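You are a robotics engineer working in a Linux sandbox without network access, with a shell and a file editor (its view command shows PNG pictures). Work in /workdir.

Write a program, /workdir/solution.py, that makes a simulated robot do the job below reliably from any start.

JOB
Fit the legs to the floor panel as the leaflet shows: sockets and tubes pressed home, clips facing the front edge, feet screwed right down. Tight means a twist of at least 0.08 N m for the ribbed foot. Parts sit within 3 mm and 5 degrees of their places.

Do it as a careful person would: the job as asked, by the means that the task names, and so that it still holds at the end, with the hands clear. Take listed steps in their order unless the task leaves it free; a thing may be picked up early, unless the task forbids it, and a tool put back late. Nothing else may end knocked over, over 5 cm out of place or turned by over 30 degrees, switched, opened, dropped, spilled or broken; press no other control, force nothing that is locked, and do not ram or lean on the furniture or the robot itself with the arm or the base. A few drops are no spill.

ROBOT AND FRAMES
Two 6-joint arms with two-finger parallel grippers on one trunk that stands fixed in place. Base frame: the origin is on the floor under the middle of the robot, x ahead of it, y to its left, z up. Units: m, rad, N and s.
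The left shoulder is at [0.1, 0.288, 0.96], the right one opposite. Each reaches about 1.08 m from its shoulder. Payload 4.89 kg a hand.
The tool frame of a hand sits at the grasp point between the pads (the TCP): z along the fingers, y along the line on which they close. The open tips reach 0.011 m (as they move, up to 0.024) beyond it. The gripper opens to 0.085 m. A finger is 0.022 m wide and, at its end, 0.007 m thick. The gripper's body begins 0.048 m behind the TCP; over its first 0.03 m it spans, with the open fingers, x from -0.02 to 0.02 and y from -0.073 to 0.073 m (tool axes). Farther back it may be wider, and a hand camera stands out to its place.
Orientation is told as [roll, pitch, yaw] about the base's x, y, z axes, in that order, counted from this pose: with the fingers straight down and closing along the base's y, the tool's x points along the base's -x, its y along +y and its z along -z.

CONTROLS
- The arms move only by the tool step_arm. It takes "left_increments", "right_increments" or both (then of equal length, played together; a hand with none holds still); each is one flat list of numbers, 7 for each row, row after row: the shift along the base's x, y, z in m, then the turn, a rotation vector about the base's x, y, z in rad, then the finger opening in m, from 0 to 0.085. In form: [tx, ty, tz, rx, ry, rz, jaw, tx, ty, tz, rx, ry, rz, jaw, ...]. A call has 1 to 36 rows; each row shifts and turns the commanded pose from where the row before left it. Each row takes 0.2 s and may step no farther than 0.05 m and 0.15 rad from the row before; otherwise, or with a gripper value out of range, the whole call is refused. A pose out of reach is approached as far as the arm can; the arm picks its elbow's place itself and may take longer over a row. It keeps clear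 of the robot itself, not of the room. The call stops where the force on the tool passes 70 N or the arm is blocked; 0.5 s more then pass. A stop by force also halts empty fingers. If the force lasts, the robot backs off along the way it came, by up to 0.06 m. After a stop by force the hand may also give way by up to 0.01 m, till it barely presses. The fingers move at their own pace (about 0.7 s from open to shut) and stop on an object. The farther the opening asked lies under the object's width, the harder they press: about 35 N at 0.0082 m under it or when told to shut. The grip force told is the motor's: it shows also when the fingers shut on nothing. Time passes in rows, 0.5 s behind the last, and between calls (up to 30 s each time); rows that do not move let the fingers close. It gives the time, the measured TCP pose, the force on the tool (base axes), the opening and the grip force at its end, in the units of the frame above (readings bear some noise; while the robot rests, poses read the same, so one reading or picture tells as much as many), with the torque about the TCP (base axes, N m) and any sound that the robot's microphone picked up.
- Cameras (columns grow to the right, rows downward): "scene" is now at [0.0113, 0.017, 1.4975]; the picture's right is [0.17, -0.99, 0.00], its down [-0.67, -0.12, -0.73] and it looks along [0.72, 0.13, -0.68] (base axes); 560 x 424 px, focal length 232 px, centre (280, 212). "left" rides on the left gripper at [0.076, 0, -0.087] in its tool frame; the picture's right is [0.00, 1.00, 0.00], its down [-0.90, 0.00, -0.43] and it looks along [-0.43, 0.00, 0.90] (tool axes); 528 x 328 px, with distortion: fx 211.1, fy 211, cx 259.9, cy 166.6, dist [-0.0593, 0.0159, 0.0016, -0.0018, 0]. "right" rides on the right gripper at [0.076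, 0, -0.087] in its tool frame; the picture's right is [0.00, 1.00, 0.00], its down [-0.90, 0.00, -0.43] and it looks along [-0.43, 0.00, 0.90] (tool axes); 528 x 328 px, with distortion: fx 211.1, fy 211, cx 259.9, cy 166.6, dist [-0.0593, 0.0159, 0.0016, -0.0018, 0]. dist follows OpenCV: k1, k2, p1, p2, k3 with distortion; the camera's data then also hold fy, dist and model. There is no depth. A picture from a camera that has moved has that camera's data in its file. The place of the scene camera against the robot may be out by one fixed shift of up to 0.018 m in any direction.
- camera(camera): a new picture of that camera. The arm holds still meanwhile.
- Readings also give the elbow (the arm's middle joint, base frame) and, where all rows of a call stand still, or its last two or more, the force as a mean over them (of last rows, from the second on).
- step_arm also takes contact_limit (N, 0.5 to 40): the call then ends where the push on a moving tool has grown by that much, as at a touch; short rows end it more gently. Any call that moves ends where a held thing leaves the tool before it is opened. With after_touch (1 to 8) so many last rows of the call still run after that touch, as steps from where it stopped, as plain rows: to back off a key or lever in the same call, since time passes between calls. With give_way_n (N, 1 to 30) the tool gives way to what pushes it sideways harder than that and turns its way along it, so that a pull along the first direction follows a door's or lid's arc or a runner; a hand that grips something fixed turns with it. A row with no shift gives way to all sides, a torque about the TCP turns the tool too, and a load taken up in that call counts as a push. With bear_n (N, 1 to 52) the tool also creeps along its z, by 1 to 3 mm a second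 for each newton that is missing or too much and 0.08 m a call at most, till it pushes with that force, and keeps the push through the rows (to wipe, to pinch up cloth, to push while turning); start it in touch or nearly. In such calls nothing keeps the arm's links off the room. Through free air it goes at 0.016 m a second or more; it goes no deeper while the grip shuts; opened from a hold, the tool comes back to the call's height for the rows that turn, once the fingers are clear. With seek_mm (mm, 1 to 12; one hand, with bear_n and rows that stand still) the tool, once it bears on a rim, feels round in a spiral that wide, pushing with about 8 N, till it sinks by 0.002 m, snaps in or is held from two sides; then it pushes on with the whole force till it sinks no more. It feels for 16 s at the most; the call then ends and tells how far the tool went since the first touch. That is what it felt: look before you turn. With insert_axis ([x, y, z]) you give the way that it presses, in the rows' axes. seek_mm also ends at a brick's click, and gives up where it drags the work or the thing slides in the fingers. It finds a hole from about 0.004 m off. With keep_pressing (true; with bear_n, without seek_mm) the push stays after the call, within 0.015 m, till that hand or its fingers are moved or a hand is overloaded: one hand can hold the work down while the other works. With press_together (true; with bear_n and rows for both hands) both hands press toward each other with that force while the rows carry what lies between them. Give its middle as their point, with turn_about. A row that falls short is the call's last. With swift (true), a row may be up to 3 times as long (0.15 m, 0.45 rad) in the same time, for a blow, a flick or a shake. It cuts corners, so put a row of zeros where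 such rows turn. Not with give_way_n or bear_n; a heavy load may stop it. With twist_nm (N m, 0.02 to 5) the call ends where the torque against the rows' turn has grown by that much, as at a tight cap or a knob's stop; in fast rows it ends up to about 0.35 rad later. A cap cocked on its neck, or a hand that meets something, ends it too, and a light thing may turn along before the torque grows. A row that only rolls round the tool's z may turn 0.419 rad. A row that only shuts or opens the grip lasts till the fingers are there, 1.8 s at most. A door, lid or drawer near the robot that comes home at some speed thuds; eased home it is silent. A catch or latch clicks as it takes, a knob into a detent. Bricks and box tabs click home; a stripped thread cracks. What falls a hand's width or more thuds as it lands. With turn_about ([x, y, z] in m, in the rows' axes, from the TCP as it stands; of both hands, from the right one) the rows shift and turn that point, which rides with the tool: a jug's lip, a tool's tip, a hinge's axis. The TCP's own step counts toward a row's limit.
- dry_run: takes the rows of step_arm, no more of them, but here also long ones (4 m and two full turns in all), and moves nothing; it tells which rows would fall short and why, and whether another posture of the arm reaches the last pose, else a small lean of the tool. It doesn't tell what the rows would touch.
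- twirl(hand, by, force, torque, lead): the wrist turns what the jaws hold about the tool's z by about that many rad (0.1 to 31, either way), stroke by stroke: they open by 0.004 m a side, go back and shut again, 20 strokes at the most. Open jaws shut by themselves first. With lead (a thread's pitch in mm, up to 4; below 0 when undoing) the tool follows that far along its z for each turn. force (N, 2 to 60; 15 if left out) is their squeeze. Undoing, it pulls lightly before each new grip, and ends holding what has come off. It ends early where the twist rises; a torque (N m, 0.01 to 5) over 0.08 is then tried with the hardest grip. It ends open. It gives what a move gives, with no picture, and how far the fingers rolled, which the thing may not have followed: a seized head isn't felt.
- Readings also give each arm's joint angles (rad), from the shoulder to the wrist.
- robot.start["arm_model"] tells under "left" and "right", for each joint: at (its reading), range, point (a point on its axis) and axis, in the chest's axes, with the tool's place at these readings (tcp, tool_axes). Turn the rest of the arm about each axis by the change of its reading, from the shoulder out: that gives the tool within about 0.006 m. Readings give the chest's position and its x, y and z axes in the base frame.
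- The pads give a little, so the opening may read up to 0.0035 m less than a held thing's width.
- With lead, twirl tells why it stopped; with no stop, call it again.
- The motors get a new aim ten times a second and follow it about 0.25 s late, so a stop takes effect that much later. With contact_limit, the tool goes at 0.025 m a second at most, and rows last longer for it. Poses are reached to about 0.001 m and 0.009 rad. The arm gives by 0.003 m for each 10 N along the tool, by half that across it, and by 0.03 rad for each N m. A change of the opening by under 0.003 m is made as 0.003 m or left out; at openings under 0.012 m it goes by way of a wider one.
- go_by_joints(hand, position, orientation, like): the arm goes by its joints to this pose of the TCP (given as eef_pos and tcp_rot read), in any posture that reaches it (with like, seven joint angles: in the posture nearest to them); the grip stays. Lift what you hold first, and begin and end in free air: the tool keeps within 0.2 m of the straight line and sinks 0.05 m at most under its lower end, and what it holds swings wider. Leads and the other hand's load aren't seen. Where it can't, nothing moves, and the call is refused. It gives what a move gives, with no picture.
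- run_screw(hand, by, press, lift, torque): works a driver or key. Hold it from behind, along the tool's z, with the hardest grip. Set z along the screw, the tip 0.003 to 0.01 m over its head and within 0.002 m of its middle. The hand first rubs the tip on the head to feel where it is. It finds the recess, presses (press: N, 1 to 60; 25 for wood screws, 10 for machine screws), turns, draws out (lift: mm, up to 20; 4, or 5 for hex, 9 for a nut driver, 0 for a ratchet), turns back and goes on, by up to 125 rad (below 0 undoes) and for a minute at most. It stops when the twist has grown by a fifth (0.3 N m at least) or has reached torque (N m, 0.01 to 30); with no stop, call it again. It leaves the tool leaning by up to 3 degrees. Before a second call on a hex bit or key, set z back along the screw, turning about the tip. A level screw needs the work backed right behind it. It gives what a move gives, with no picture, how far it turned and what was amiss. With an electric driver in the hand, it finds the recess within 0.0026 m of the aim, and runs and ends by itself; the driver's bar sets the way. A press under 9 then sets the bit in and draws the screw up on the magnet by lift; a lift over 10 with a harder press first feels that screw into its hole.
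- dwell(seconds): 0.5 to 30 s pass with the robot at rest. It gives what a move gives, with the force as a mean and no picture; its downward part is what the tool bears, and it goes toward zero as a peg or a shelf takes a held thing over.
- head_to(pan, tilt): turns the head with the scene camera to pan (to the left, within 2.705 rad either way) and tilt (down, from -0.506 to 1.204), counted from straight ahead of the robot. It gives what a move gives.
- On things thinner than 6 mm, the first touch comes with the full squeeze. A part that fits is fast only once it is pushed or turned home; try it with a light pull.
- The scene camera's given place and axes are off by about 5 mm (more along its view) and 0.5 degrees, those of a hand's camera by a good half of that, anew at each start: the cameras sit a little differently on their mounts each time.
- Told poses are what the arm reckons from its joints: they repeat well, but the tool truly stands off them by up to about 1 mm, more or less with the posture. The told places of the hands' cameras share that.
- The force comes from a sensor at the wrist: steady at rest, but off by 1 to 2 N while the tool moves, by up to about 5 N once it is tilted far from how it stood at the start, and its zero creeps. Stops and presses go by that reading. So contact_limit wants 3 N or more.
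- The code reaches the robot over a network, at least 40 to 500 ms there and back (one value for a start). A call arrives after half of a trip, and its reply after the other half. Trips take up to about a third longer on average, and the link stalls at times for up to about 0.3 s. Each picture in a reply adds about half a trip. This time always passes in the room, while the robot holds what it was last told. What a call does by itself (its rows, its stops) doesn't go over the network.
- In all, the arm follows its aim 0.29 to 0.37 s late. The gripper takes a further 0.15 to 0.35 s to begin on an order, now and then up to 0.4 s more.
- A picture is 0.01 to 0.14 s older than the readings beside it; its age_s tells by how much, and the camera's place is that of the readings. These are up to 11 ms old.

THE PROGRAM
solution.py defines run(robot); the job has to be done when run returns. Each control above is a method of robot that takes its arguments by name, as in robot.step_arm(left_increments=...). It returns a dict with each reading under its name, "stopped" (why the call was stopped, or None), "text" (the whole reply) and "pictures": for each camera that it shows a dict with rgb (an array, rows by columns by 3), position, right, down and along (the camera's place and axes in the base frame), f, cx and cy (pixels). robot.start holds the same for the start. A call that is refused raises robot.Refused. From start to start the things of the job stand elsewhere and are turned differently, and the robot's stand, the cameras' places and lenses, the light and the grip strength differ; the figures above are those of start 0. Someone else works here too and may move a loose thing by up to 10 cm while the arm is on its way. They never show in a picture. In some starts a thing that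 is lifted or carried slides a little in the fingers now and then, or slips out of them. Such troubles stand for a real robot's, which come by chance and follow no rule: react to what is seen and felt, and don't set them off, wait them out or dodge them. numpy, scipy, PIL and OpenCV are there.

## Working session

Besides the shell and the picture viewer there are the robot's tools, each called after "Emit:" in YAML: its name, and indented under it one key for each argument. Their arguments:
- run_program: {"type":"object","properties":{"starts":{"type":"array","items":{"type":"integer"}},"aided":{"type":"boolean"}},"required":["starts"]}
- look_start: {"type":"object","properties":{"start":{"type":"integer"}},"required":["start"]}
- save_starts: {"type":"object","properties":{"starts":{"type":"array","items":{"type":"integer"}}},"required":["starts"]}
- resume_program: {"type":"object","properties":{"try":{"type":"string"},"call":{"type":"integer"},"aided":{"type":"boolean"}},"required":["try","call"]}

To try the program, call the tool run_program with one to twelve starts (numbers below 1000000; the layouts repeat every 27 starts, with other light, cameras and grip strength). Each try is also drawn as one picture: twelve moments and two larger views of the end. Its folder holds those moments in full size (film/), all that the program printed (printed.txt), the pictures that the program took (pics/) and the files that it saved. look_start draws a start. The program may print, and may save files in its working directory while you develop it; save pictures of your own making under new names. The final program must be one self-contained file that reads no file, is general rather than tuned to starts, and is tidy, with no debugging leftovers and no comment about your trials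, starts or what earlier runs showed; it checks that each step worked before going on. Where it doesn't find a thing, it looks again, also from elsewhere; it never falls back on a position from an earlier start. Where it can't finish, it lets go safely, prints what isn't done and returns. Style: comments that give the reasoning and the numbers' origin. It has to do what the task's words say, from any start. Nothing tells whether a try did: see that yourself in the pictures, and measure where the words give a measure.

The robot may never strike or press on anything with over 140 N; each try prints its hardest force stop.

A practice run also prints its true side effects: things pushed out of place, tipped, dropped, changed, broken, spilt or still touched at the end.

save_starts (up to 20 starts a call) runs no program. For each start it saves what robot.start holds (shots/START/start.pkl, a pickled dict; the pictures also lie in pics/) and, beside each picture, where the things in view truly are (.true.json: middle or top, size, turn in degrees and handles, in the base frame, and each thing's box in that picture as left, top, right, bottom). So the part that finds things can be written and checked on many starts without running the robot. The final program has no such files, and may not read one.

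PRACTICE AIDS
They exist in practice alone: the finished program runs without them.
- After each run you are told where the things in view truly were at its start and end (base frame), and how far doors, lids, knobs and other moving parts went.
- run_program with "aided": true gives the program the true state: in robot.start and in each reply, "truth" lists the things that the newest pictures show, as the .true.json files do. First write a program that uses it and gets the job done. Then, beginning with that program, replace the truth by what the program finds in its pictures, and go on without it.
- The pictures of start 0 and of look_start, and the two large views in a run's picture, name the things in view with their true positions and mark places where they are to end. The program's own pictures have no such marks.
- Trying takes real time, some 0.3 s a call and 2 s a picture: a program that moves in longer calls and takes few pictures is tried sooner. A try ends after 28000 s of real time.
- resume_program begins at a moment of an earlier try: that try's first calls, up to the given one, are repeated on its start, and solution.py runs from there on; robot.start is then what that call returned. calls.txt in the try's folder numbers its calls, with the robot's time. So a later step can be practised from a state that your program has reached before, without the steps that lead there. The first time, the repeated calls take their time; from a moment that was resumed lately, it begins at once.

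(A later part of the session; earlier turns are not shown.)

```bash
cd /workdir; ls; ls src; wc -l src/*; cat src/10_parts.py src/20_arm.py
```

```text
aided1.py
body.py
fake.py
geo.py
lib0.py
mk_aided.sh
mk_exp.sh
mont.py
pics
runs
shots
solution.py
src
start0
truths.py
10_parts.py
20_arm.py
50_job.py
90_debug.py
95_truth.py
exp1.py
exp2.py
exp3.py
exp4.py
exp5.py
exp6.py
exp7.py
exp8.py
exp9.py
exp_base.py
  146 src/10_parts.py
  195 src/20_arm.py
  347 src/50_job.py
   30 src/90_debug.py
   77 src/95_truth.py
   34 src/exp1.py
   29 src/exp2.py
   51 src/exp3.py
   25 src/exp4.py
    5 src/exp5.py
   24 src/exp6.py
   23 src/exp7.py
   22 src/exp8.py
   17 src/exp9.py
   32 src/exp_base.py
 1057 total
"""Fit four legs to the floor panel: sockets, then tubes, then two clips, then feet.

All lengths are in metres and all angles in radians.
"""
from collections import namedtuple

import cv2
import numpy as np
from scipy.optimize import least_squares, linear_sum_assignment
from scipy.spatial.transform import Rotation

UP = np.array([0.0, 0.0, 1.0])
DEG = np.pi / 180


class Trouble(Exception):
    """A step did not come out as it should."""


def wrap(angle):
    return (angle + np.pi) % (2 * np.pi) - np.pi


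def unit(v):
    return v / np.linalg.norm(v, axis=-1, keepdims=True)


def level(heading):
    """The level unit vector with this heading."""
    return np.array([np.cos(heading), np.sin(heading), 0.0])


def heading_of(v):
    return np.arctan2(v[1], v[0])


def turn(vector):
    return Rotation.from_rotvec(vector).as_matrix()


def gap_xy(a, b):
    return np.hypot(a[0] - b[0], a[1] - b[1])


# ---------------------------------------------------------------- the kit

# A part's frame has its origin in the middle of its upper rim and z along its axis.
#   steps: (radius, lower z, upper z) of its round sections, the gripped one first
#   bore:  radius of the opening in its upper end
#   pinch: how far under the rim the pads take it
#   stock: height of the rim over the panel's face while it waits on the board
#   home:  that height once it is fitted
#   mouth: height of the opening (or tube end) that its lower end has to find
Kind = namedtuple("Kind", "name steps bore pinch stock home mouth")
SOCKET = Kind("socket", ((0.021, -0.022, 0), (0.029, -0.026, -0.022), (0.00675, -0.037, -0.026)),
              0.017, 0.0085, 0.020, 0.026, 0.0)
TUBE = Kind("tube", ((0.016, -0.105, 0),), 0.013, 0.019, 0.087, 0.109, 0.026)
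CLIP = Kind("clip", ((0.0208, -0.018, 0),), 0.017, -0.0035, 0.0, 0.044, 0.109)
FOOT = Kind("foot", ((0.027, -0.012, 0), (0.018, -0.026, -0.012), (0.0115, -0.048, -0.026)),
            0.0, 0.007, 0.032, 0.135, 0.109)
KINDS = (SOCKET, TUBE, CLIP, FOOT)
PLATE = np.array([[0.031, -0.022, -0.018], [0.035, 0.022, 0.010]])  # box on a clip's +x side
PITCH = 0.004           # the foot's thread: four turns from the first bite to right down
THREAD = 4 * PITCH

# The panel's frame has its origin in the middle of its face, with the front edge toward -x.
PANEL = np.array([[-0.115, -0.182, -0.018], [0.115, 0.182, 0.0]])
HOLES = np.array([[0.07, -0.135, 0], [0.07, 0.135, 0], [-0.07, -0.135, 0], [-0.07, 0.135, 0]])
HOLE_RADIUS = 0.0075
BOARD = np.array([[-0.150, -0.42, -0.030], [0.140, 0.42, -0.018]])  # what the kit lies on


def box_distance(points, box):
    out = np.maximum(box[0] - points, points - box[1])
    return np.linalg.norm(np.maximum(out, 0), axis=-1) + np.minimum(out.max(axis=-1), 0)


def round_distance(points, radius, low, high):
    across = np.hypot(points[..., 0], points[..., 1]) - radius
    along = np.maximum(low - points[..., 2], points[..., 2] - high)
    return (np.hypot(np.maximum(across, 0), np.maximum(along, 0))
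            + np.minimum(np.maximum(across, along), 0))


def ring(radius, z, count):
    a = np.arange(count) * 2 * np.pi / count
    return np.stack([radius * np.cos(a), radius * np.sin(a), np.full(count, float(z))], axis=1)


class Body:
    """A rigid thing with an origin and axes (columns) in the base frame."""

    def __init__(self, origin, axes=None):
        self.origin = np.array(origin, float)
        self.axes = np.eye(3) if axes is None else axes

    def to_base(self, points):
        return self.origin + np.asarray(points) @ self.axes.T

    def to_own(self, points):
        return (np.asarray(points) - self.origin) @ self.axes

    @property
    def heading(self):
        return heading_of(self.axes[:, 0])

    @property
    def tilt(self):
        return np.arccos(np.clip(self.axes[2, 2], -1, 1))


class Part(Body):
    def __init__(self, kind, origin, axes=None):
        super().__init__(origin, axes)
        self.kind = kind

    @property
    def length(self):
        return -self.kind.steps[-1][1]

    @property
    def width(self):
        return 2 * self.kind.steps[0][0]

    @property
    def lower_end(self):
        return self.to_base([0, 0, -self.length])

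    @property
    def middle(self):
        return self.to_base([0, 0, -self.length / 2])

    def distance(self, points):
        own = self.to_own(points)
        gaps = [round_distance(own, *step) for step in self.kind.steps]
        if self.kind is CLIP:
            gaps.append(box_distance(own, PLATE))
        return np.min(gaps, axis=0)

    def skin(self):
        """Points on its surface, in the base frame."""
        points = [ring(radius, z, 12) for radius, low, high in self.kind.steps
                  for z in np.linspace(low, high, 2 + int((high - low) / 0.025))]
        if self.kind is CLIP:
            points.append([[PLATE[1, 0], y, z] for y in (PLATE[0, 1], 0, PLATE[1, 1]) for z in PLATE[:, 2]])
        return self.to_base(np.concatenate(points))


# ---------------------------------------------------------------- the arms

FINGERS_DOWN = np.diag([-1.0, 1.0, -1.0])
PINCH = 0.012       # the pads take a part this far beyond the TCP, half way to the fingertips
REACH_SPARE = 0.013  # keeps the elbow bent by 20 degrees or more, where it still tracks well
ROLL_RANGE = 2.85   # of the last joint's 2.97


class Pose(namedtuple("Pose", "point heading lean")):
    """A hand's pose: where its pinch point is, its heading, and how far its fingers lean forward.

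    The lean is about the line on which the jaws close, so the pads always stand upright and a
    leaning hand can hold an upright part. It is what gives the reach for the far places.
    """

    @property
    def axes(self):
        return Rotation.from_euler("xyz", [0, -self.lean, self.heading]).as_matrix() @ FINGERS_DOWN

    @property
    def tool(self):
        axes = self.axes
        return Body(self.point - PINCH * axes[:, 2], axes)

    def shifted(self, shift):
        return self._replace(point=self.point + shift)

    def at_height(self, z):
        return self.shifted(UP * (z - self.point[2]))

    def toward(self, other, share):
        return Pose(*(a + share * (b - a) for a, b in zip(self, other)))


def tip_reach(jaw):
    """How far the fingertips stand beyond the TCP: they swing back as they open."""
    return np.interp(jaw, [0.032, 0.042, 0.054, 0.085], [0.024, 0.0228, 0.0206, 0.011])


def hand_skin(jaw):
    """Points on the outside of the fingers, the gripper and its camera, in the tool frame."""
    half, tip = jaw / 2, tip_reach(jaw)
    corners = [(0.011, half, tip), (0.011, half + 0.007, tip), (0.011, half + 0.009, tip - 0.012),
               (0.011, half + 0.013, tip - 0.025), (0.011, half + 0.020, tip - 0.037),
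               (0.014, half + 0.029, tip - 0.050)]
    corners += [(0.02, y, z) for y in (0, 0.025, 0.05, 0.073) for z in (-0.048, -0.078)]
    points = [(i * x, j * y, z) for x, y, z in corners for i in (-1, 0, 1) for j in (-1, 1)]
    points += [(x, y, z) for x, z in ((0.056, -0.094), (0.076, -0.085), (0.098, -0.074), (0.108, -0.1))
               for y in (-0.025, 0, 0.025)]
    return np.concatenate([points, ring(0.042, -0.09, 10), ring(0.045, -0.13, 10)])


class Arm:
    def __init__(self, robot, side):
        self.robot, self.side = robot, side
        self.reading = robot.start
        self.jaw = min(self.opening, 0.085)
        self.sounds = []
        self.load = None    # the held part, in the tool frame

        model = robot.start["arm_model"][side]
        point, axis = np.array(model["point"]), np.array(model["axis"])
        self.base = np.array(robot.start["chest position"]) + point[0]
        self.span = sum(np.linalg.norm(np.cross(point[j] - point[i], axis[1])) for i, j in ((1, 3), (3, 4)))
        wrist = point[5] + axis[5] * ((point[6] - point[5]) @ axis[5])
        self.wrist_aside = (wrist - point[0]) @ axis[1]
        self.wrist_ahead = np.linalg.norm(wrist - point[5])
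        self.hand_length = np.linalg.norm(model["tcp"] - wrist)

    # ---- readings

    @property
    def opening(self):
        return self.reading[self.side + "_opening"]

    @property
    def force(self):
        return np.array(self.reading[self.side + "_force"])

    @property
    def twist(self):
        return self.reading[self.side + "_moment"][2]

    @property
    def tool(self):
        axes = Rotation.from_euler("xyz", self.reading[self.side + "_tcp_rot"]).as_matrix() @ FINGERS_DOWN
        return Body(self.reading[self.side + "_eef_pos"], axes)

    @property
    def pose(self):
        tool = self.tool
        _, pitch, yaw = self.reading[self.side + "_tcp_rot"]
        bearing = self.bearing(tool)
        return Pose(tool.to_base([0, 0, PINCH]), bearing + wrap(yaw - bearing), -pitch)

    def held(self, pose=None):
        """The held part in the base frame, now or with the hand at that pose."""
        tool = self.tool if pose is None else pose.tool
        return Part(self.load.kind, tool.to_base(self.load.origin), tool.axes @ self.load.axes)

    def hold(self, part):
        tool = self.tool
        self.load = Part(part.kind, tool.to_own(part.origin), tool.axes.T @ part.axes)

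    # ---- reach

    def bearing(self, tool):
        """The heading of the plane in which the arm's two long links swing."""
        wrist = tool.to_base([0, 0, -self.hand_length]) - self.base
        return heading_of(wrist) - np.arcsin(self.wrist_aside / max(np.hypot(*wrist[:2]), 0.2))

    def reaches(self, pose, spare=REACH_SPARE):
        tool = pose.tool
        bearing = self.bearing(tool)
        ahead = unit(np.cross(tool.axes[:, 2], level(bearing + np.pi / 2)))
        end = tool.to_base([0, 0, -self.hand_length]) - self.wrist_ahead * ahead - self.base
        return (np.hypot(end @ level(bearing), end[2]) < self.span - spare
                and abs(pose.heading - bearing) < ROLL_RANGE)

    def outward(self, point):
        """The heading in which a lean gives the most reach at this point."""
        return heading_of(point - self.base)

    # ---- moves

    def run_rows(self, rows, **options):
        """Play the rows. Returns why they were stopped, or None."""
        for first in range(0, len(rows), 36):
            flat = [float(v) for row in rows[first:first + 36] for v in row]
            self.reading = self.robot.step_arm(**{self.side + "_increments": flat}, **options)
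            self.jaw = flat[-1]
            self.sounds += [s for s in str(self.reading.get("heard", "")).replace(",", " ").split()]
            if self.reading["stopped"]:
                return self.reading["stopped"]
        return None

    def rows_through(self, poses, jaw=None, step=0.04, swing=0.13):
        jaw = self.jaw if jaw is None else jaw
        rows, start, last = [], self.pose, self.tool
        for goal in poses:
            count = int(max(np.linalg.norm(goal.point - start.point) / step,
                            np.hypot(goal.heading - start.heading, goal.lean - start.lean) / swing)) + 1
            for i in range(count):
                tool = start.toward(goal, (i + 1) / count).tool
                rows.append([*(tool.origin - last.origin),
                             *Rotation.from_matrix(tool.axes @ last.axes.T).as_rotvec(), jaw])
                last = tool
            start = goal
        return rows

    def go(self, *poses, jaw=None, step=0.04, within=0.002):
        """Move through free air, and make sure of having arrived."""
        for _ in range(4):
            stop = self.run_rows(self.rows_through(poses, jaw, step))
            if stop:
                raise Trouble("the %s arm was stopped: %s" % (self.side, stop))
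            poses = poses[-1:]
            miss = np.linalg.norm(self.pose.point - poses[0].point)
            if miss < within:
                return
        if miss > 0.003:
            raise Trouble("the %s arm fell %.0f mm short" % (self.side, 1000 * miss))

    def feel_to(self, pose, limit=4.0):
        """Move slowly to the pose, or to the first touch. Returns whether it touched."""
        stop = self.run_rows(self.rows_through([pose], step=0.004), contact_limit=limit)
        if stop and "as much as was asked" not in stop:
            raise Trouble("the %s arm was stopped: %s" % (self.side, stop))
        return bool(stop)

    def set_jaws(self, jaw):
        self.run_rows([[0] * 6 + [jaw]])

    def nudge(self, shift):
        """Shift the commanded pose, then rest for three rows, which gives the force as a mean."""
        self.run_rows([[*shift, 0, 0, 0, self.jaw]] + [[0] * 6 + [self.jaw]] * 3)

    def weigh(self):
        """The force sensor's zero in the present pose."""
        self.nudge(np.zeros(3))
        return self.force

    def bear(self, push, zero):
        """Bring the force on the tool toward a push straight down with no side load.

        The arm gives by 0.3 mm a newton along the tool and half that across it; the fingers add
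        about half as much again. Returns the shift that was commanded.
        """
        axes = self.tool.axes
        give = axes @ np.diag([0.0002, 0.0002, 0.00045]) @ axes.T
        shift = give @ (self.force - zero - push * UP)
        self.nudge(shift)
        return shift
```

```bash
cd /workdir; cat src/50_job.py
```

```text
# ---------------------------------------------------------------- the job

LEANS = DEG * np.array([0, 6, 10, 14, 18, 22, 26, 30])
CLEAR = 0.012       # kept between the moving hand and anything else


class Leg:
    def __init__(self, hole):
        self.hole = hole
        self.parts = {}
        self.tight = False
        self.front = hole[0] < 0
        self.name = "%s %s" % ("front" if self.front else "rear", "left" if hole[1] > 0 else "right")


class Job:
    def __init__(self, robot):
        self.robot = robot
        self.arms = [Arm(robot, "left"), Arm(robot, "right")]
        self.legs = [Leg(hole) for hole in HOLES]
        self.panel = None
        self.loose = []
        self.pegs = []

    # ---- room to move

    def seat(self, leg, height):
        return self.panel.to_base(leg.hole + UP * height)

    def fitted(self):
        return [part for leg in self.legs for part in leg.parts.values()]

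    def clearance(self, points, but=()):
        own = self.panel.to_own(points)
        gaps = [box_distance(own, PANEL).min(), box_distance(own, BOARD).min(), own[:, 2].min() - BOARD[0, 2]]
        gaps += [round_distance(points - peg, 0.0125, -0.03, 0).min() for peg in self.pegs]
        gaps += [part.distance(points).min() for part in self.loose + self.fitted() if part not in but]
        return min(gaps)

    def route(self, arm, goal, jaw):
        """Up, across and down, at the lowest height at which the hand and its load pass everything."""
        start, skin = arm.pose, hand_skin(max(jaw, arm.opening) if arm.load is None else arm.opening)
        if arm.load is not None:
            skin = np.concatenate([skin, arm.load.skin()])
        if gap_xy(start.point, goal.point) < 0.01 and abs(start.heading - goal.heading) < 0.1:
            return [goal]
        for z in max(start.point[2], goal.point[2]) + np.arange(0, 0.25, 0.01):
            a, b = start.at_height(z), goal.at_height(z)
            way = [self.within_reach(arm, a.toward(b, share)) for share in np.linspace(0, 1, 25)]
            points = np.concatenate([pose.tool.to_base(skin) for pose in way])
            if self.clearance(points) > CLEAR:
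                break
        return way[::6] + [goal]

    @staticmethod
    def within_reach(arm, pose):
        """The pose, drawn in toward the arm's base as far as need be."""
        for _ in range(50):
            if arm.reaches(pose, spare=0.006):
                break
            pose = pose.shifted(-0.004 * level(arm.outward(pose.point)))
        return pose

    def travel(self, arm, goal, jaw=None, within=0.002):
        jaw = arm.jaw if jaw is None else jaw
        self.make_way_for(arm)
        arm.go(*self.route(arm, goal, jaw), jaw=jaw, within=within)

    def park(self, arm):
        """Rest the hand in front of its own shoulder, short of the bench and well above it."""
        rest = Pose(arm.base + [0.46, 0.12 * np.sign(arm.base[1]), 0.08], 0.0, 0.0)
        if np.linalg.norm(arm.pose.point - rest.point) > 0.02:
            arm.go(*([rest] if self.panel is None else self.route(arm, rest, arm.jaw)), within=0.01)

    def make_way_for(self, arm):
        for other in self.arms:
            if other is not arm:
                self.park(other)

    # ---- choosing a grip

    @staticmethod
    def open_for(part):
        return part.width + (0.012 if part.kind is CLIP else 0.02)

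    def stances(self, arm, point, lean, rise, jaw, but, headings):
        """A cost for each heading in which the hand can come down on the point; inf where it can't."""
        skin, costs = hand_skin(jaw), []
        for heading in headings:
            pose = Pose(point, heading, lean)
            if not (arm.reaches(pose) and arm.reaches(pose.shifted(UP * rise), spare=0.007)):
                costs.append(np.inf)
                continue
            points = pose.tool.to_base(skin)
            raised = points[points[:, 2] > point[2] - 0.003]
            room = min(self.clearance(raised, but), self.clearance(points + UP * 0.003, but) + 0.004)
            costs.append(np.inf if room < 0.003 else
                         100 * max(0.0, CLEAR - room) + 0.1 * abs(heading - arm.bearing(pose.tool)))
        return np.array(costs)

    def plan(self, part, leg):
        """The arm and the hand's poses for taking the part and for putting it in its place."""
        kind, jaw = part.kind, self.open_for(part)
        source = part.to_base([0, 0, -kind.pinch])
        target = self.seat(leg, (kind.home + 0.01 * (kind is CLIP) + THREAD * (kind is FOOT)) - kind.pinch)
        over = kind.mouth + part.length + 0.015 - kind.home - THREAD * (kind is FOOT)
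        but = [part] + list(leg.parts.values())
        best = (np.inf, None)
        for arm in self.arms:
            for lean in LEANS:
                extra = 4 * lean
                if extra > best[0]:
                    break
                if kind is CLIP:
                    # The fingers go on the ring's sides, clear of the plate, from either end.
                    askew = np.tile(DEG * np.arange(-30, 31, 10), 5)
                    takes = part.heading + np.repeat(np.pi * np.arange(-2, 3), 7) + askew
                    turns = wrap(self.panel.heading + np.pi - part.heading) + 2 * np.pi * np.arange(-1, 2)
                    take = self.stances(arm, source, lean, 0.05, jaw, [part], takes) + 0.5 * abs(askew)
                    pairs = [(take[i] + self.stances(arm, target, lean, over, jaw, but, [takes[i] + by])[0],
                              takes[i], takes[i] + by) for i in np.flatnonzero(np.isfinite(take)) for by in turns]
                else:
                    takes, puts = (arm.outward(p) + DEG * np.arange(-90, 91, 10) for p in (source, target))
                    take = self.stances(arm, source, lean, 0.05, jaw, [part], takes)
                    put = self.stances(arm, target, lean, over, jaw, but, puts)
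                    pairs = [(take.min() + put.min(), takes[take.argmin()], puts[put.argmin()])]
                for cost, a, b in pairs:
                    cost += extra + gap_xy(source, arm.base)
                    if cost < best[0]:
                        best = (cost, (arm, Pose(source, a, lean), Pose(target, b, lean)))
        if best[1] is None:
            raise Trouble("no arm can take the %s to the %s hole" % (kind.name, leg.name))
        return best[1]

    # ---- taking a part

    def fetch(self, part, leg):
        jaw = self.open_for(part)
        for _ in range(4):
            arm, take, put = self.plan(part, leg)
            self.travel(arm, take.shifted(UP * 0.045), jaw)
            if self.look_at_loose(arm, part) < 0.004:
                break
            if part.tilt > 10 * DEG:
                raise Trouble("the %s is not upright" % part.kind.name)
        take = take._replace(point=part.to_base([0, 0, -part.kind.pinch]))
        arm.go(take.shifted(UP * 0.03), within=0.0008)
        if arm.feel_to(take, limit=6):
            arm.go(take.shifted(UP * 0.045))
            raise Trouble("the fingers met something on the way down to the %s" % part.kind.name)
        arm.set_jaws(0)
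        if abs(arm.opening - part.width) > 0.003:
            arm.set_jaws(jaw)
            arm.go(take.shifted(UP * 0.045))
            raise Trouble("the jaws missed the %s" % part.kind.name)
        arm.hold(part)
        self.loose.remove(part)
        arm.go(arm.pose.shifted(UP * 0.035), step=0.012)
        return arm, put

    def lower_end_at(self, arm, pose, point):
        """That pose, shifted so that the lower end of the held part is at the point."""
        return pose.shifted(point - arm.held(pose).lower_end)

    def bring_over(self, arm, leg, put):
        kind = arm.load.kind
        self.travel(arm, self.within_reach(arm, self.lower_end_at(arm, put, self.seat(leg, kind.mouth + 0.06))))
        self.look_at_held(arm, leg)
        if kind is CLIP:
            put = put._replace(heading=put.heading + wrap(self.panel.heading + np.pi - arm.held(put).heading))
        goal = self.seat(leg, kind.mouth + 0.004)
        arm.go(self.lower_end_at(arm, put, goal + UP * 0.004), step=0.02)
        arm.nudge(goal - arm.held().lower_end)
        log(arm, "miss %s" % (1000 * (goal - arm.held().lower_end)).round(1))
        snap(self, arm, kind.name + '_mouth')

    def height_of(self, part):
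        return part.origin[2] - self.panel.origin[2]

    def let_go(self, arm, jaw):
        arm.set_jaws(jaw)
        arm.load = None

    def press(self, arm, zero):
        """Press straight down, harder and harder, till it snaps. Sockets take 19 N and tubes 15 N."""
        arm.sounds.clear()
        pushed = np.zeros(3)
        for push in (8, 16, 22, 26, 30, 35):
            pushed += arm.bear(push, zero)
            if "snap" in arm.sounds:
                break
        snapped = "snap" in arm.sounds
        arm.nudge(-pushed)
        return snapped

    def touch_top(self, arm, leg, height, pose):
        """Set the fingertips on the top of the leg. Returns its height and the sensor's zero."""
        jaw = 0.022
        edge = np.array([0.011 * np.sign(pose.lean), 0, tip_reach(jaw)])
        pose = pose.shifted(self.seat(leg, height) - pose.tool.to_base(edge))
        arm.go(arm.pose.at_height(max(arm.pose.point[2], pose.point[2] + 0.012)))
        arm.go(pose.shifted(UP * 0.008), jaw=jaw, within=0.0008)
        zero = arm.weigh()
        if not arm.feel_to(pose.shifted(-UP * 0.008)):
            raise Trouble("the fingertips found nothing on the %s leg" % leg.name)
        return arm.tool.to_base(edge)[2] - self.panel.origin[2], zero

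    def fit(self, part, leg):
        kind = part.kind
        arm, put = self.fetch(part, leg)
        self.bring_over(arm, leg, put)
        zero = arm.weigh()
        rest = kind.home + {"clip": 0.0095, "foot": THREAD + 0.002}.get(kind.name, 0)
        beyond = 0 if kind in (CLIP, FOOT) else 0.004
        arm.sounds.clear()
        arm.feel_to(arm.pose.shifted(UP * (rest - beyond - self.height_of(arm.held()))))
        high = self.height_of(arm.held()) - rest
        log(arm, "touch %.1f mm high" % (1000 * high))
        if kind is SOCKET:
            log(arm, "snapped %s" % self.press(arm, zero))
        leg.parts[kind.name] = Part(kind, self.seat(leg, kind.home), arm.held().axes)
        self.let_go(arm, part.width + 0.012)
        if kind is TUBE:
            height, zero = self.touch_top(arm, leg, kind.home, arm.pose._replace(lean=put.lean))
            log(arm, "top %.1f" % (1000 * (height - kind.home)))
            log(arm, "snapped %s" % self.press(arm, zero))
        if kind is FOOT:
            self.screw_down(arm, leg)
        top = max(p.origin[2] for p in leg.parts.values())
        arm.go(self.within_reach(arm, arm.pose.at_height(top + 0.04)))
        self.look_at_leg(arm, leg)

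    def stroke_range(self, arm, point):
        """The least lean that leaves a good stroke, and the headings between which it runs."""
        best = (0, 0, 0)
        for lean in DEG * np.array([0, 10, 15, 20, 25]):
            middle = arm.outward(point)
            ends = []
            for way in (0.05, -0.05):
                heading = middle
                while (arm.reaches(Pose(point, heading + way, lean), spare=0.009)
                       and (lean == 0 or abs(heading - middle) < 1.3)):
                    heading += way
                ends.append(heading)
            if ends[0] - ends[1] > best[1] - best[2]:
                best = (lean, *ends)
            if best[1] - best[2] > 2.1:
                break
        return best

    def run_down(self, arm, leg):
        """Spin the foot down with the fingertips resting lightly on its top."""
        jaw, push = 0.036, 2.2
        top = self.seat(leg, FOOT.home + THREAD)
        lean, first, last = self.stroke_range(arm, top + UP * 0.02)
        log(arm, "strokes %.2f %.2f %.2f" % (lean, first, last))
        edge = np.array([0.011 * np.sign(lean), 0, tip_reach(jaw)])

        def tips_at(z, heading):
            pose = Pose(np.zeros(3), heading, lean)
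            return pose.shifted(np.append(top[:2], z) - pose.tool.to_base(edge))

        def sweep(start, end, z, sink):
            count = int(abs(end - start) / (0.14 if lean else 0.3)) + 1
            tools = [tips_at(z - sink * t, start + (end - start) * t).tool for t in np.linspace(0, 1, count + 1)]
            return [[*(b.origin - a.origin), 0, 0, (end - start) / count, jaw] for a, b in zip(tools, tools[1:])]

        arm.go(self.within_reach(arm, arm.pose.at_height(top[2] + 0.025)))
        arm.go(tips_at(top[2] + 0.006, first), jaw=jaw, within=0.0007)
        zero = arm.weigh()
        self.robot.tag = 'foot_top'; self.robot.camera(camera=arm.side)
        if not arm.feel_to(tips_at(top[2] - 0.006, first), limit=3.5):
            raise Trouble("the fingertips found no foot on the %s leg" % leg.name)
        z = arm.tool.to_base(edge)[2]
        home = z - THREAD
        log(arm, "top %.1f" % (1000 * (z - top[2])))
        full = PITCH * (first - last) / (2 * np.pi)
        rows = []
        for _ in range(int(THREAD / full) + 6):
            down = 0.0005 * (push - (arm.force - zero)[2])
            sink = np.clip(z - home, 0, full)
            arm.run_rows(rows + [[0, 0, -down, 0, 0, 0, jaw]] + sweep(first, last, z, sink) + [[0] * 6 + [jaw]] * 2)
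            before, z = z, arm.tool.to_base(edge)[2]
            log(arm, "left %.1f sank %.1f %s" % (1000 * (z - home), 1000 * (before - z), (arm.force - zero).round(1)))
            if before - home < 0.3 * full + 0.0003:
                break
            rows = ([[0, 0, 0.006, 0, 0, 0, jaw], [0] * 6 + [jaw]] + sweep(last, first, z, 0)
                    + [[0] * 6 + [jaw]] + [[0, 0, -0.003, 0, 0, 0, jaw]] * 2)
        arm.nudge(UP * 0.008)
        return lean, (first + last) / 2

    def tighten(self, arm, leg, lean, middle):
        jaw = 2 * FOOT.steps[0][0] + 0.014
        start = Pose(self.seat(leg, FOOT.home - FOOT.pinch), middle + 0.5, lean)
        arm.go(start.shifted(UP * 0.028), jaw=jaw)
        for _ in range(3):
            arm.go(start, jaw=jaw, within=0.0006)
            self.robot.tag = 'foot_low'; self.robot.camera(camera=arm.side)
            no_twist = arm.twist
            arm.set_jaws(0)
            for _ in range(12):
                if arm.sounds[-1:] == ['pop']: break
                arm.run_rows([[0, 0, 0, 0, 0, -0.03, 0]])
                log(arm, "twist %.2f" % (arm.twist - no_twist))
                if arm.twist - no_twist > 0.15:
                    leg.tight = True
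                    break
            arm.set_jaws(jaw)
            if leg.tight:
                break

    def screw_down(self, arm, leg):
        self.tighten(arm, leg, *self.run_down(arm, leg))
        log(arm, "sounds %s" % arm.sounds)

    def run(self):
        for arm in self.arms:
            self.park(arm)
        self.survey()
        for kind in KINDS:
            before = {"tube": "socket", "clip": "tube", "foot": "tube"}.get(kind.name)
            for leg in self.legs:
                if kind is CLIP and not leg.front or before and before not in leg.parts:
                    continue
                for _ in range(2):
                    try:
                        part = self.choose(kind, leg)
                        print(kind.name, leg.name)
                        self.fit(part, leg)
                        break
                    except Trouble as trouble:
                        print("TROUBLE", trouble)
                        self.recover()
        self.finish()

    def choose(self, kind, leg):
        parts = [p for p in self.loose if p.kind is kind and p.tilt < 10 * DEG]
        parts = [p for p in parts if self.panel.to_own(p.origin)[1] * leg.hole[1] > 0]
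        if not parts:
            raise Trouble("no %s for the %s leg" % (kind.name, leg.name))
        return min(parts, key=lambda p: gap_xy(p.origin, self.seat(leg, 0)))


def run(robot):
    Job(robot).run()
```

```bash
cd /workdir; cat src/00*.py src/90_debug.py src/95_truth.py mk_aided.sh mk_exp.sh geo.py mont.py src/exp_base.py src/exp7.py fake.py
```

```text
# ================================================================ practice wrapper
import pickle, time, builtins
def print(*a):
    with open('log.txt', 'a') as f: builtins.print(*a, file=f)
def log(arm, text):
    p = arm.pose
    print('   %6.1f %s %s | %s h%.2f l%.1f F%s o%.4f' % (arm.reading['clock'], arm.side[0], text, p.point.round(4), p.heading, p.lean/DEG, arm.force, arm.opening))
class Spy:
    def __init__(s, robot):
        s.r = robot; s.start = robot.start; s.Refused = robot.Refused; s.n = 0; s.calls = 0; s.last = robot.start; s.tag = ''; s.truth = robot.start.get('truth'); s.extra = lambda: None
    def step_arm(s, **k):
        r = s.r.step_arm(**k); s.calls += 1; s.last = r
        if r.get('heard'): print('      [call %d %.1f heard %r]' % (s.calls, r['clock'], r['heard']))
        if r['stopped'] and 'as much as was asked' not in r['stopped']: print('      [call %d %.1f STOP %s]' % (s.calls, r['clock'], r['stopped'][:200]))
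        return r
    def camera(s, camera):
        r = s.r.camera(camera=camera); s.calls += 1; s.n += 1; s.truth = r.get('truth')
        pickle.dump((r['pictures'][camera], dict(truth=s.truth, hand=camera, call=s.calls, extra=s.extra(), L={k: v for k, v in s.last.items() if k not in ('pictures', 'truth', 'arm_model')})), open('p%03d_%s.pkl' % (s.n, s.tag), 'wb'))
        return r
    def __getattr__(s, name):
        def f(**k):
            s.calls += 1; return getattr(s.r, name)(**k)
        return f
def run(robot):
    t = time.process_time()
    j = Job(Spy(robot)); j.robot.extra = lambda: {a.side: (a.load.kind.name, a.load.origin, a.load.axes) for a in j.arms if a.load is not None}
    j.run()
    print('cpu', time.process_time() - t)
NAMES = {'leg socket': SOCKET, 'leg tube': TUBE, 'plinth clip': CLIP, 'ribbed foot': FOOT}
def from_truth(t):
    kind = NAMES[t['name']]; c = np.array(t['centre'], float); h = np.radians(t['yaw']) - np.pi/2
    R = turn(UP*h) if kind is CLIP else np.eye(3)
    if t['tilt'] > 8: R = turn(np.array([0, np.radians(t['tilt']), 0]))
    if kind is CLIP: o = c - R @ [.007, 0, -.004]
    else: o = c + R @ [0, 0, -kind.steps[-1][1]/2]
    if t['tilt'] <= 8 and kind is not CLIP: o[2] = t['foot_top_z'][1]
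    p = Part(kind, o, R); p.t = t; return p
def snap(self, arm, tag):
    self.robot.tag = tag; self.robot.camera(camera=arm.side if arm else 'scene')
    T = self.robot.truth
    P = [from_truth(t) for t in T if t['name'] in NAMES]
    known = self.loose + self.fitted() + [a.held() for a in self.arms if a.load is not None]
    if known:
        for p in P:
            d = min([np.linalg.norm(k.middle - p.middle) for k in known if k.kind is p.kind] or [1])
            if d > .003: print('   CHANGED', tag, self.robot.calls, round(d, 4), {k: v for k, v in p.t.items() if k not in ('box', 'size')})
    for t in T:
        if 'panel' in t['name'] and self.panel is not None and np.linalg.norm(np.array(t['centre'][:2]) - self.panel.origin[:2]) > .0008:
            print('   PANEL', t['centre'], t['yaw']); self.panel.origin[:2] = t['centre'][:2]
    return P
def survey(self):
    snap(self, None, 'scene')
    y0 = max(t['centre'][1] for t in self.robot.truth if 'socket' in t['name']) - .357
    self.panel = Body([.82, y0, .77]); c = self.panel.origin
    found = []
    for arm, sg in zip(self.arms[::-1], (-1, 1)):
        self.make_way_for(arm)
        for y, x, z, h, l, tag in ((.31*sg, -.06, .25, 0, 0, 'survey'), (.31*sg, .0, .2, -.5*sg, 0, 'survey'), (0, -.07, .22, 0, 0, 'cal'), (0, -.05, .2, -1.6*sg+.0, 0, 'cal'), (0, -.05, .2, 1.7*sg, 0, 'cal'),
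                              (.135*sg, -.07, .07, 2*sg, 0, 'cal'), (.135*sg, -.07, .07, 0, 25*DEG, 'cal'), (.135*sg, -.07, .07, -2*sg, 0, 'cal')):
            self.travel(arm, self.within_reach(arm, Pose(c + [x, y, z], h, l)), .085)
            keep = self.loose; self.loose = []
            P = snap(self, arm, tag); self.loose = keep
            for p in P:
                if all(np.linalg.norm(p.origin - q.origin) > .01 for q in self.loose): self.loose.append(p)
    self.pegs = [c + [.095, y, .006] for y in (.24, .305, -.24, -.305)]
    for p in self.loose:
        if p.kind is CLIP or p.tilt: print(p.t)
    print(len(self.loose), 'parts')
def look_at_loose(self, arm, part):
    P = [p for p in snap(self, arm, part.kind.name + '_near') if p.kind is part.kind and all(np.linalg.norm(p.middle - q.middle) > .008 for q in self.loose + self.fitted() if q is not part)]
    if not P:
        P = [p for p in snap(self, None, 'scene') if p.kind is part.kind and all(np.linalg.norm(p.middle - q.middle) > .02 for q in self.loose + self.fitted() if q is not part)]
        if not P: raise Trouble('gone')
    p = min(P, key=lambda p: np.linalg.norm(p.origin - part.origin)); d = np.linalg.norm(p.origin - part.origin) + .03*abs(wrap(p.heading - part.heading))
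    part.origin, part.axes = p.origin, p.axes
    log(arm, 'hover'); return d
def look_at_held(self, arm, leg):
    P = [p for p in snap(self, arm, arm.load.kind.name + '_held') if p.kind is arm.load.kind]
    h = arm.held(); p = min(P, key=lambda p: np.linalg.norm(p.origin - h.origin))
    d = p.origin - h.origin
    log(arm, 'held %s tilt %s dyaw %.1f' % ((d*1000).round(1), p.t['tilt'], wrap(p.heading - h.heading)/DEG if p.kind is CLIP else 0))
    if np.linalg.norm(d) > .03 or p.t['tilt'] > 8: raise Trouble('lost')
    if np.linalg.norm(d) > .0015: print('   SLID', d, p.t); arm.hold(p)
def look_at_leg(self, arm, leg):
    P = snap(self, arm, 'done')
    print('   ->', [(p.kind.name, p.t['centre'], p.t['yaw'], p.t['tilt']) for p in P if gap_xy(p.origin, self.seat(leg, 0)) < .02])
def recover(self):
    for arm in self.arms:
        if arm.load is not None:
            print('   load at trouble', arm.opening); self.let_go(arm, .085)
        if arm.pose.point[2] < .95: arm.go(self.within_reach(arm, arm.pose.at_height(.97)))
    loose = []
    for arm, sg in zip(self.arms[::-1], (-1, 1)):
        self.travel(arm, self.within_reach(arm, Pose(self.panel.origin + [-.1, .25*sg, .28], 0, 0)), .085)
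        for p in snap(self, arm, 'lost'):
            if all(np.linalg.norm(p.middle - q.middle) > .018 or q.kind is not p.kind for q in loose + self.fitted()): loose.append(p)
    self.loose = loose
def finish(self):
    for leg in self.legs[2:]:
        arm = self.arms[int(leg.hole[1] < 0)]
        self.travel(arm, Pose(self.seat(leg, .1) + [-.075, 0, 0], 0, 15*DEG), .085); snap(self, arm, 'final')
        self.travel(arm, Pose(self.seat(leg, .175) + [-.02, 0, 0], 0, 0), .085); snap(self, arm, 'final')
    for arm in self.arms: self.park(arm)
    print([(l.name, list(l.parts), l.tight) for l in self.legs])
for f in (survey, look_at_loose, look_at_held, look_at_leg, recover, finish): setattr(Job, f.__name__, f)
cd /workdir && cat src/10_parts.py src/20_arm.py src/50_job.py src/90_debug.py src/95_truth.py > solution.py && python3 -c "import solution"
cd /workdir && cat src/10_parts.py src/20_arm.py src/50_job.py src/90_debug.py src/95_truth.py src/exp_base.py src/$1.py > solution.py && python3 -c "import solution"
import numpy as np, cv2, pickle
def KD(p): return np.array([[p['f'],0,p['cx']],[0,p.get('fy',p['f']),p['cy']],[0,0,1.]]), np.array(p.get('dist',np.zeros(5)),float)
def axes(p): return np.array([p['right'],p['down'],p['along']],float)
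def proj(p,X):
    X=np.asarray(X,float); c=(X-p['position'])@axes(p).T
    x=c[...,0]/c[...,2]; y=c[...,1]/c[...,2]; K,d=KD(p); r2=x*x+y*y
    g=1+d[0]*r2+d[1]*r2*r2+d[4]*r2**3
    xd=x*g+2*d[2]*x*y+d[3]*(r2+2*x*x); yd=y*g+d[2]*(r2+2*y*y)+2*d[3]*x*y
    return np.stack([K[0,0]*xd+K[0,2],K[1,1]*yd+K[1,2]],-1)
def ortho(p,x0,x1,y0,y1,z,res):
    xs=np.arange(x1,x0,-res); ys=np.arange(y1,y0,-res)
    X,Y=np.meshgrid(xs,ys,indexing='ij'); uv=proj(p,np.stack([X,Y,X*0+z],-1)).astype(np.float32)
    return cv2.remap(p['rgb'],uv[...,0],uv[...,1],cv2.INTER_CUBIC),xs,ys
def L(f): return pickle.load(open(f,'rb'))[0]
def grid(im,xs,ys,step=.01):
    im=im.copy()
    for v in np.arange(np.ceil(xs[-1]/step),np.floor(xs[0]/step)+1)*step:
        i=int(round((xs[0]-v)/(xs[0]-xs[1]))); im[min(i,len(xs)-1),::3]=(0,255,0); cv2.putText(im,'%.2f'%v,(0,i),0,.4,(255,255,0),1)
    for v in np.arange(np.ceil(ys[-1]/step),np.floor(ys[0]/step)+1)*step:
        j=int(round((ys[0]-v)/(ys[0]-ys[1]))); im[::3,min(j,len(ys)-1)]=(0,255,0); cv2.putText(im,'%.2f'%v,(j,12),0,.4,(255,255,0),1)
    return im
def ray(p,uv):
    K,d=KD(p); n=cv2.undistortPoints(np.array(uv,float).reshape(-1,1,2),K,d).reshape(-1,2)
    v=np.c_[n,np.ones(len(n))]@axes(p); return v/np.linalg.norm(v,axis=1,keepdims=True)
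def back(p,uv,z):
    v=ray(p,uv); return p['position']+v*((z-p['position'][2])/v[:,2])[:,None]
def tri(ps,uvs):
    A=np.zeros((3,3));b=np.zeros(3)
    for p,uv in zip(ps,uvs):
        v=ray(p,uv)[0]; M=np.eye(3)-np.outer(v,v); A+=M; b+=M@p['position']
    return np.linalg.solve(A,b)
def side(p,c,z0,z1,half=.04,res=.0002):
    "vertical plane through c facing the camera; horizontal coordinate to the viewer's left"
    d=np.array(c[:2])-p['position'][:2]; d/=np.linalg.norm(d); e=np.array([-d[1],d[0]])
    zs=np.arange(z1,z0,-res); ss=np.arange(half,-half,-res); Z,S=np.meshgrid(zs,ss,indexing='ij')
    uv=proj(p,np.stack([c[0]+S*e[0],c[1]+S*e[1],Z],-1)).astype(np.float32)
    im=cv2.remap(p['rgb'],uv[...,0],uv[...,1],cv2.INTER_CUBIC); im=(255*(im/255.)**.65).astype(np.uint8)
    return grid(im,zs,ss)
import sys,pickle,numpy as np,cv2
def load(f):
    if f.endswith('.pkl'): return np.ascontiguousarray(pickle.load(open(f,'rb'))[0]['rgb'][::-1,::-1,::-1])
    im=cv2.imread(f)
    return np.ascontiguousarray(im[::-1,::-1]) if ('left' in f or 'right' in f) else im
if __name__=='__main__':
    sc=float(sys.argv[1]); cols=int(sys.argv[2]); ims=[]
    import os
    crop=[int(x) for x in os.environ.get('CROP','0,9999,0,9999').split(',')]
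    gam=float(os.environ.get('GAM',1))
    for f in sys.argv[3:]:
        i=cv2.resize(load(f)[crop[2]:crop[3],crop[0]:crop[1]],None,fx=sc,fy=sc,interpolation=cv2.INTER_CUBIC)
        i=(255*(i/255.)**gam).astype(np.uint8)
        cv2.putText(i,f.split('/')[-1][:-4],(4,16),0,.55,(0,255,255),1); ims.append(i)
    h=max(i.shape[0] for i in ims); w=max(i.shape[1] for i in ims)
    rows=(len(ims)+cols-1)//cols; M=np.zeros((rows*h,cols*w,3),np.uint8)
    for k,i in enumerate(ims): M[k//cols*h:k//cols*h+i.shape[0],k%cols*w:k%cols*w+i.shape[1]]=i
    cv2.imwrite('/tmp/m.png',M)
def restore(robot, done, y0=.17):
    j = Job(Spy(robot)); j.panel = Body([.82, y0, .77]); c = j.panel.origin
    j.pegs = [c + [.095, y, .006] for y in (.24, .305, -.24, -.305)]
    for leg in j.legs:
        for k in done:
            if k is not CLIP or leg.front: leg.parts[k.name] = Part(k, j.seat(leg, k.home), turn(UP*np.pi))
    return j
def M(arm): return np.array(arm.reading[arm.side + '_moment'])
class Lab:
    def __init__(s, robot, k):
        s.j = j = restore(robot, (SOCKET, TUBE, CLIP)); s.arm = j.arms[0]; s.leg = j.legs[k]; s.z = FOOT.home + THREAD; s.pops = 0
        j.loose = [Part(FOOT, [.82, .17 + y, .802]) for y in (.262, .357, -.357)]
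        j.legs[0].parts['foot'] = Part(FOOT, j.seat(j.legs[0], FOOT.home + THREAD))
    def state(s): return s.arm.sounds[-1] if s.arm.sounds else 'snap'
    def truth(s):
        s.j.robot.camera(camera='left'); T = [t for t in s.j.robot.truth if gap_xy(t['centre'], s.j.seat(s.leg, 0)) < .01]
        print('   ', [(t['name'], t['centre'], t['yaw']) for t in T])
        for t in T:
            if 'foot' in t['name']: s.z = t['foot_top_z'][1] - .77
    def grab(s, h=0):
        arm = s.arm; arm.go(Pose(s.j.seat(s.leg, s.z - FOOT.pinch), h, 0), jaw=.066, within=.0008)
        s.zero = arm.weigh(); s.m0 = M(arm); arm.set_jaws(0); arm.weigh(); s.p0 = arm.pose.point; s.show('grabbed')
    def show(s, tag):
        arm = s.arm; print('     ', tag, ((arm.pose.point - s.p0)*1000).round(1), (arm.force - s.zero).round(1), (M(arm) - s.m0).round(2), arm.opening, s.state())
    def release(s):
        s.arm.set_jaws(.066); print('    open', s.state())
        if s.state() == 'pop': s.rearm()
    def rearm(s):
        arm, j = s.arm, s.j; p = Pose(j.seat(s.leg, s.z - FOOT.pinch), 0, 0)
        arm.go(p, jaw=.066); arm.set_jaws(0); arm.nudge(UP*.006); arm.feel_to(p.shifted(-UP*.003)); print('   lowered', s.state()); arm.set_jaws(.066)
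        h, zero = j.touch_top(arm, s.leg, s.z, p); ok = j.press(arm, zero); arm.go(arm.pose.shifted(UP*.01)); arm.set_jaws(.066); print('   REARM top', round(h - s.z, 4), ok, arm.sounds)
        if not arm.sounds: arm.sounds = ['pop']
def run(robot):
    j = restore(robot, (SOCKET, TUBE, CLIP), .22); arm = j.arms[0]; leg = j.legs[0]; arm.jaw = jaw = .036
    leg.parts['foot'] = Part(FOOT, j.seat(leg, FOOT.home + THREAD)); z = FOOT.home + .0126
    arm.nudge(UP*.02)
    j.park(arm); arm = j.arms[1]
    p = Pose(j.seat(leg, .075), 1.0, 55*DEG); back = p.shifted(-.06*level(1.0) + UP*.005)
    def side():
        arm.go(j.within_reach(arm, arm.pose.at_height(.98))); arm.go(back.at_height(.98), back, jaw=.046); arm.go(p, step=.015, within=.0007)
        zero = arm.weigh(); arm.set_jaws(0); arm.weigh(); print('grip', arm.opening, arm.reading['right_grasp_force'], (arm.force - zero).round(1), arm.sounds); return zero
    def push(zero):
        for f in (5, 10, 15, 20, 25, 30):
            arm.bear(f, zero); print('    ', f, (arm.force - zero).round(1), ((arm.pose.point - p.point)*1000).round(1), arm.sounds)
            if arm.sounds[-1:] == ['snap']: break
        arm.bear(3, zero); return arm.sounds[-1:] == ['snap']
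    zero = side()
    if not push(zero):
        arm.set_jaws(.046); arm.weigh(); print('open', arm.sounds); arm.go(p, within=.0007); arm.set_jaws(0)
        arm.nudge(UP*.005); print('lifted', (arm.force - zero).round(1)); arm.feel_to(p.shifted(-UP*.002)); print(((arm.pose.point - p.point)*1000).round(1)); push(zero)
    arm.set_jaws(.046); arm.go(back); arm.go(back.at_height(.98)); print('left', arm.sounds)
    j.park(arm); arm = j.arms[0]; arm.sounds.clear()
    q = Pose(j.seat(leg, z - FOOT.pinch), -.3, .17); arm.go(j.within_reach(arm, q.at_height(.98)), jaw=.068)
    for i in range(6):
        arm.go(q, within=.0007); zero = arm.weigh(); arm.set_jaws(0); d = np.array([0, .003*(-1)**i, 0]); arm.nudge(d); f = arm.force - zero; arm.nudge(-d); arm.set_jaws(.068); arm.weigh(); print(i, f.round(1), arm.sounds)
# kinematic stand-in, to catch slips in the code before a real run
import pickle,numpy as np,json,sys,os
import solution as S
from scipy.spatial.transform import Rotation
class Fake:
    Refused=RuntimeError
    def __init__(s,n):
        s.start=pickle.load(open('/workdir/shots/%d/start.pkl'%n,'rb')); s.L=dict(s.start)
        s.T=json.load(open('/workdir/shots/%d/pics/000_scene.true.json'%n))['things']; s.start['truth']=s.T
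    def camera(s,camera): return dict(truth=s.T,pictures={camera:{}})
    def step_arm(s,**k):
        s.L=dict(s.L)
        for h in('left','right'):
            for r in np.array(k.get(h+'_increments',[])).reshape(-1,7):
                assert np.linalg.norm(r[:3])<=.05 and np.linalg.norm(r[3:6])<=.15,r
                s.L[h+'_eef_pos']=s.L[h+'_eef_pos']+r[:3]; s.L[h+'_tcp_rot']=(Rotation.from_rotvec(r[3:6])*Rotation.from_euler('xyz',s.L[h+'_tcp_rot'])).as_euler('xyz'); s.L[h+'_opening']=r[6]
        return s.L
if __name__=='__main__':
    os.makedirs('/tmp/fk',exist_ok=True); os.chdir('/tmp/fk')
    for n in map(int,sys.argv[1:]):
        j=S.Job(S.Spy(Fake(n)))
        for a in j.arms: j.park(a)
        j.survey()
        for kind in S.KINDS:
            for leg in j.legs:
                if kind is S.CLIP and not leg.front: continue
                try:
                    p=j.choose(kind,leg); a,t,u=j.plan(p,leg)
                except S.Trouble as e: print('TROUBLE',e); continue
                print(n,kind.name,leg.name,a.side,'lean %.0f take %.2f put %.2f'%(t.lean/S.DEG,t.heading,u.heading), np.round(j.stroke_range(a,u.point),2) if kind is S.FOOT else '')
                j.loose.remove(p); leg.parts[kind.name]=S.Part(kind,j.seat(leg,kind.home))cat: 'src/00*.py': No such file or directory
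```

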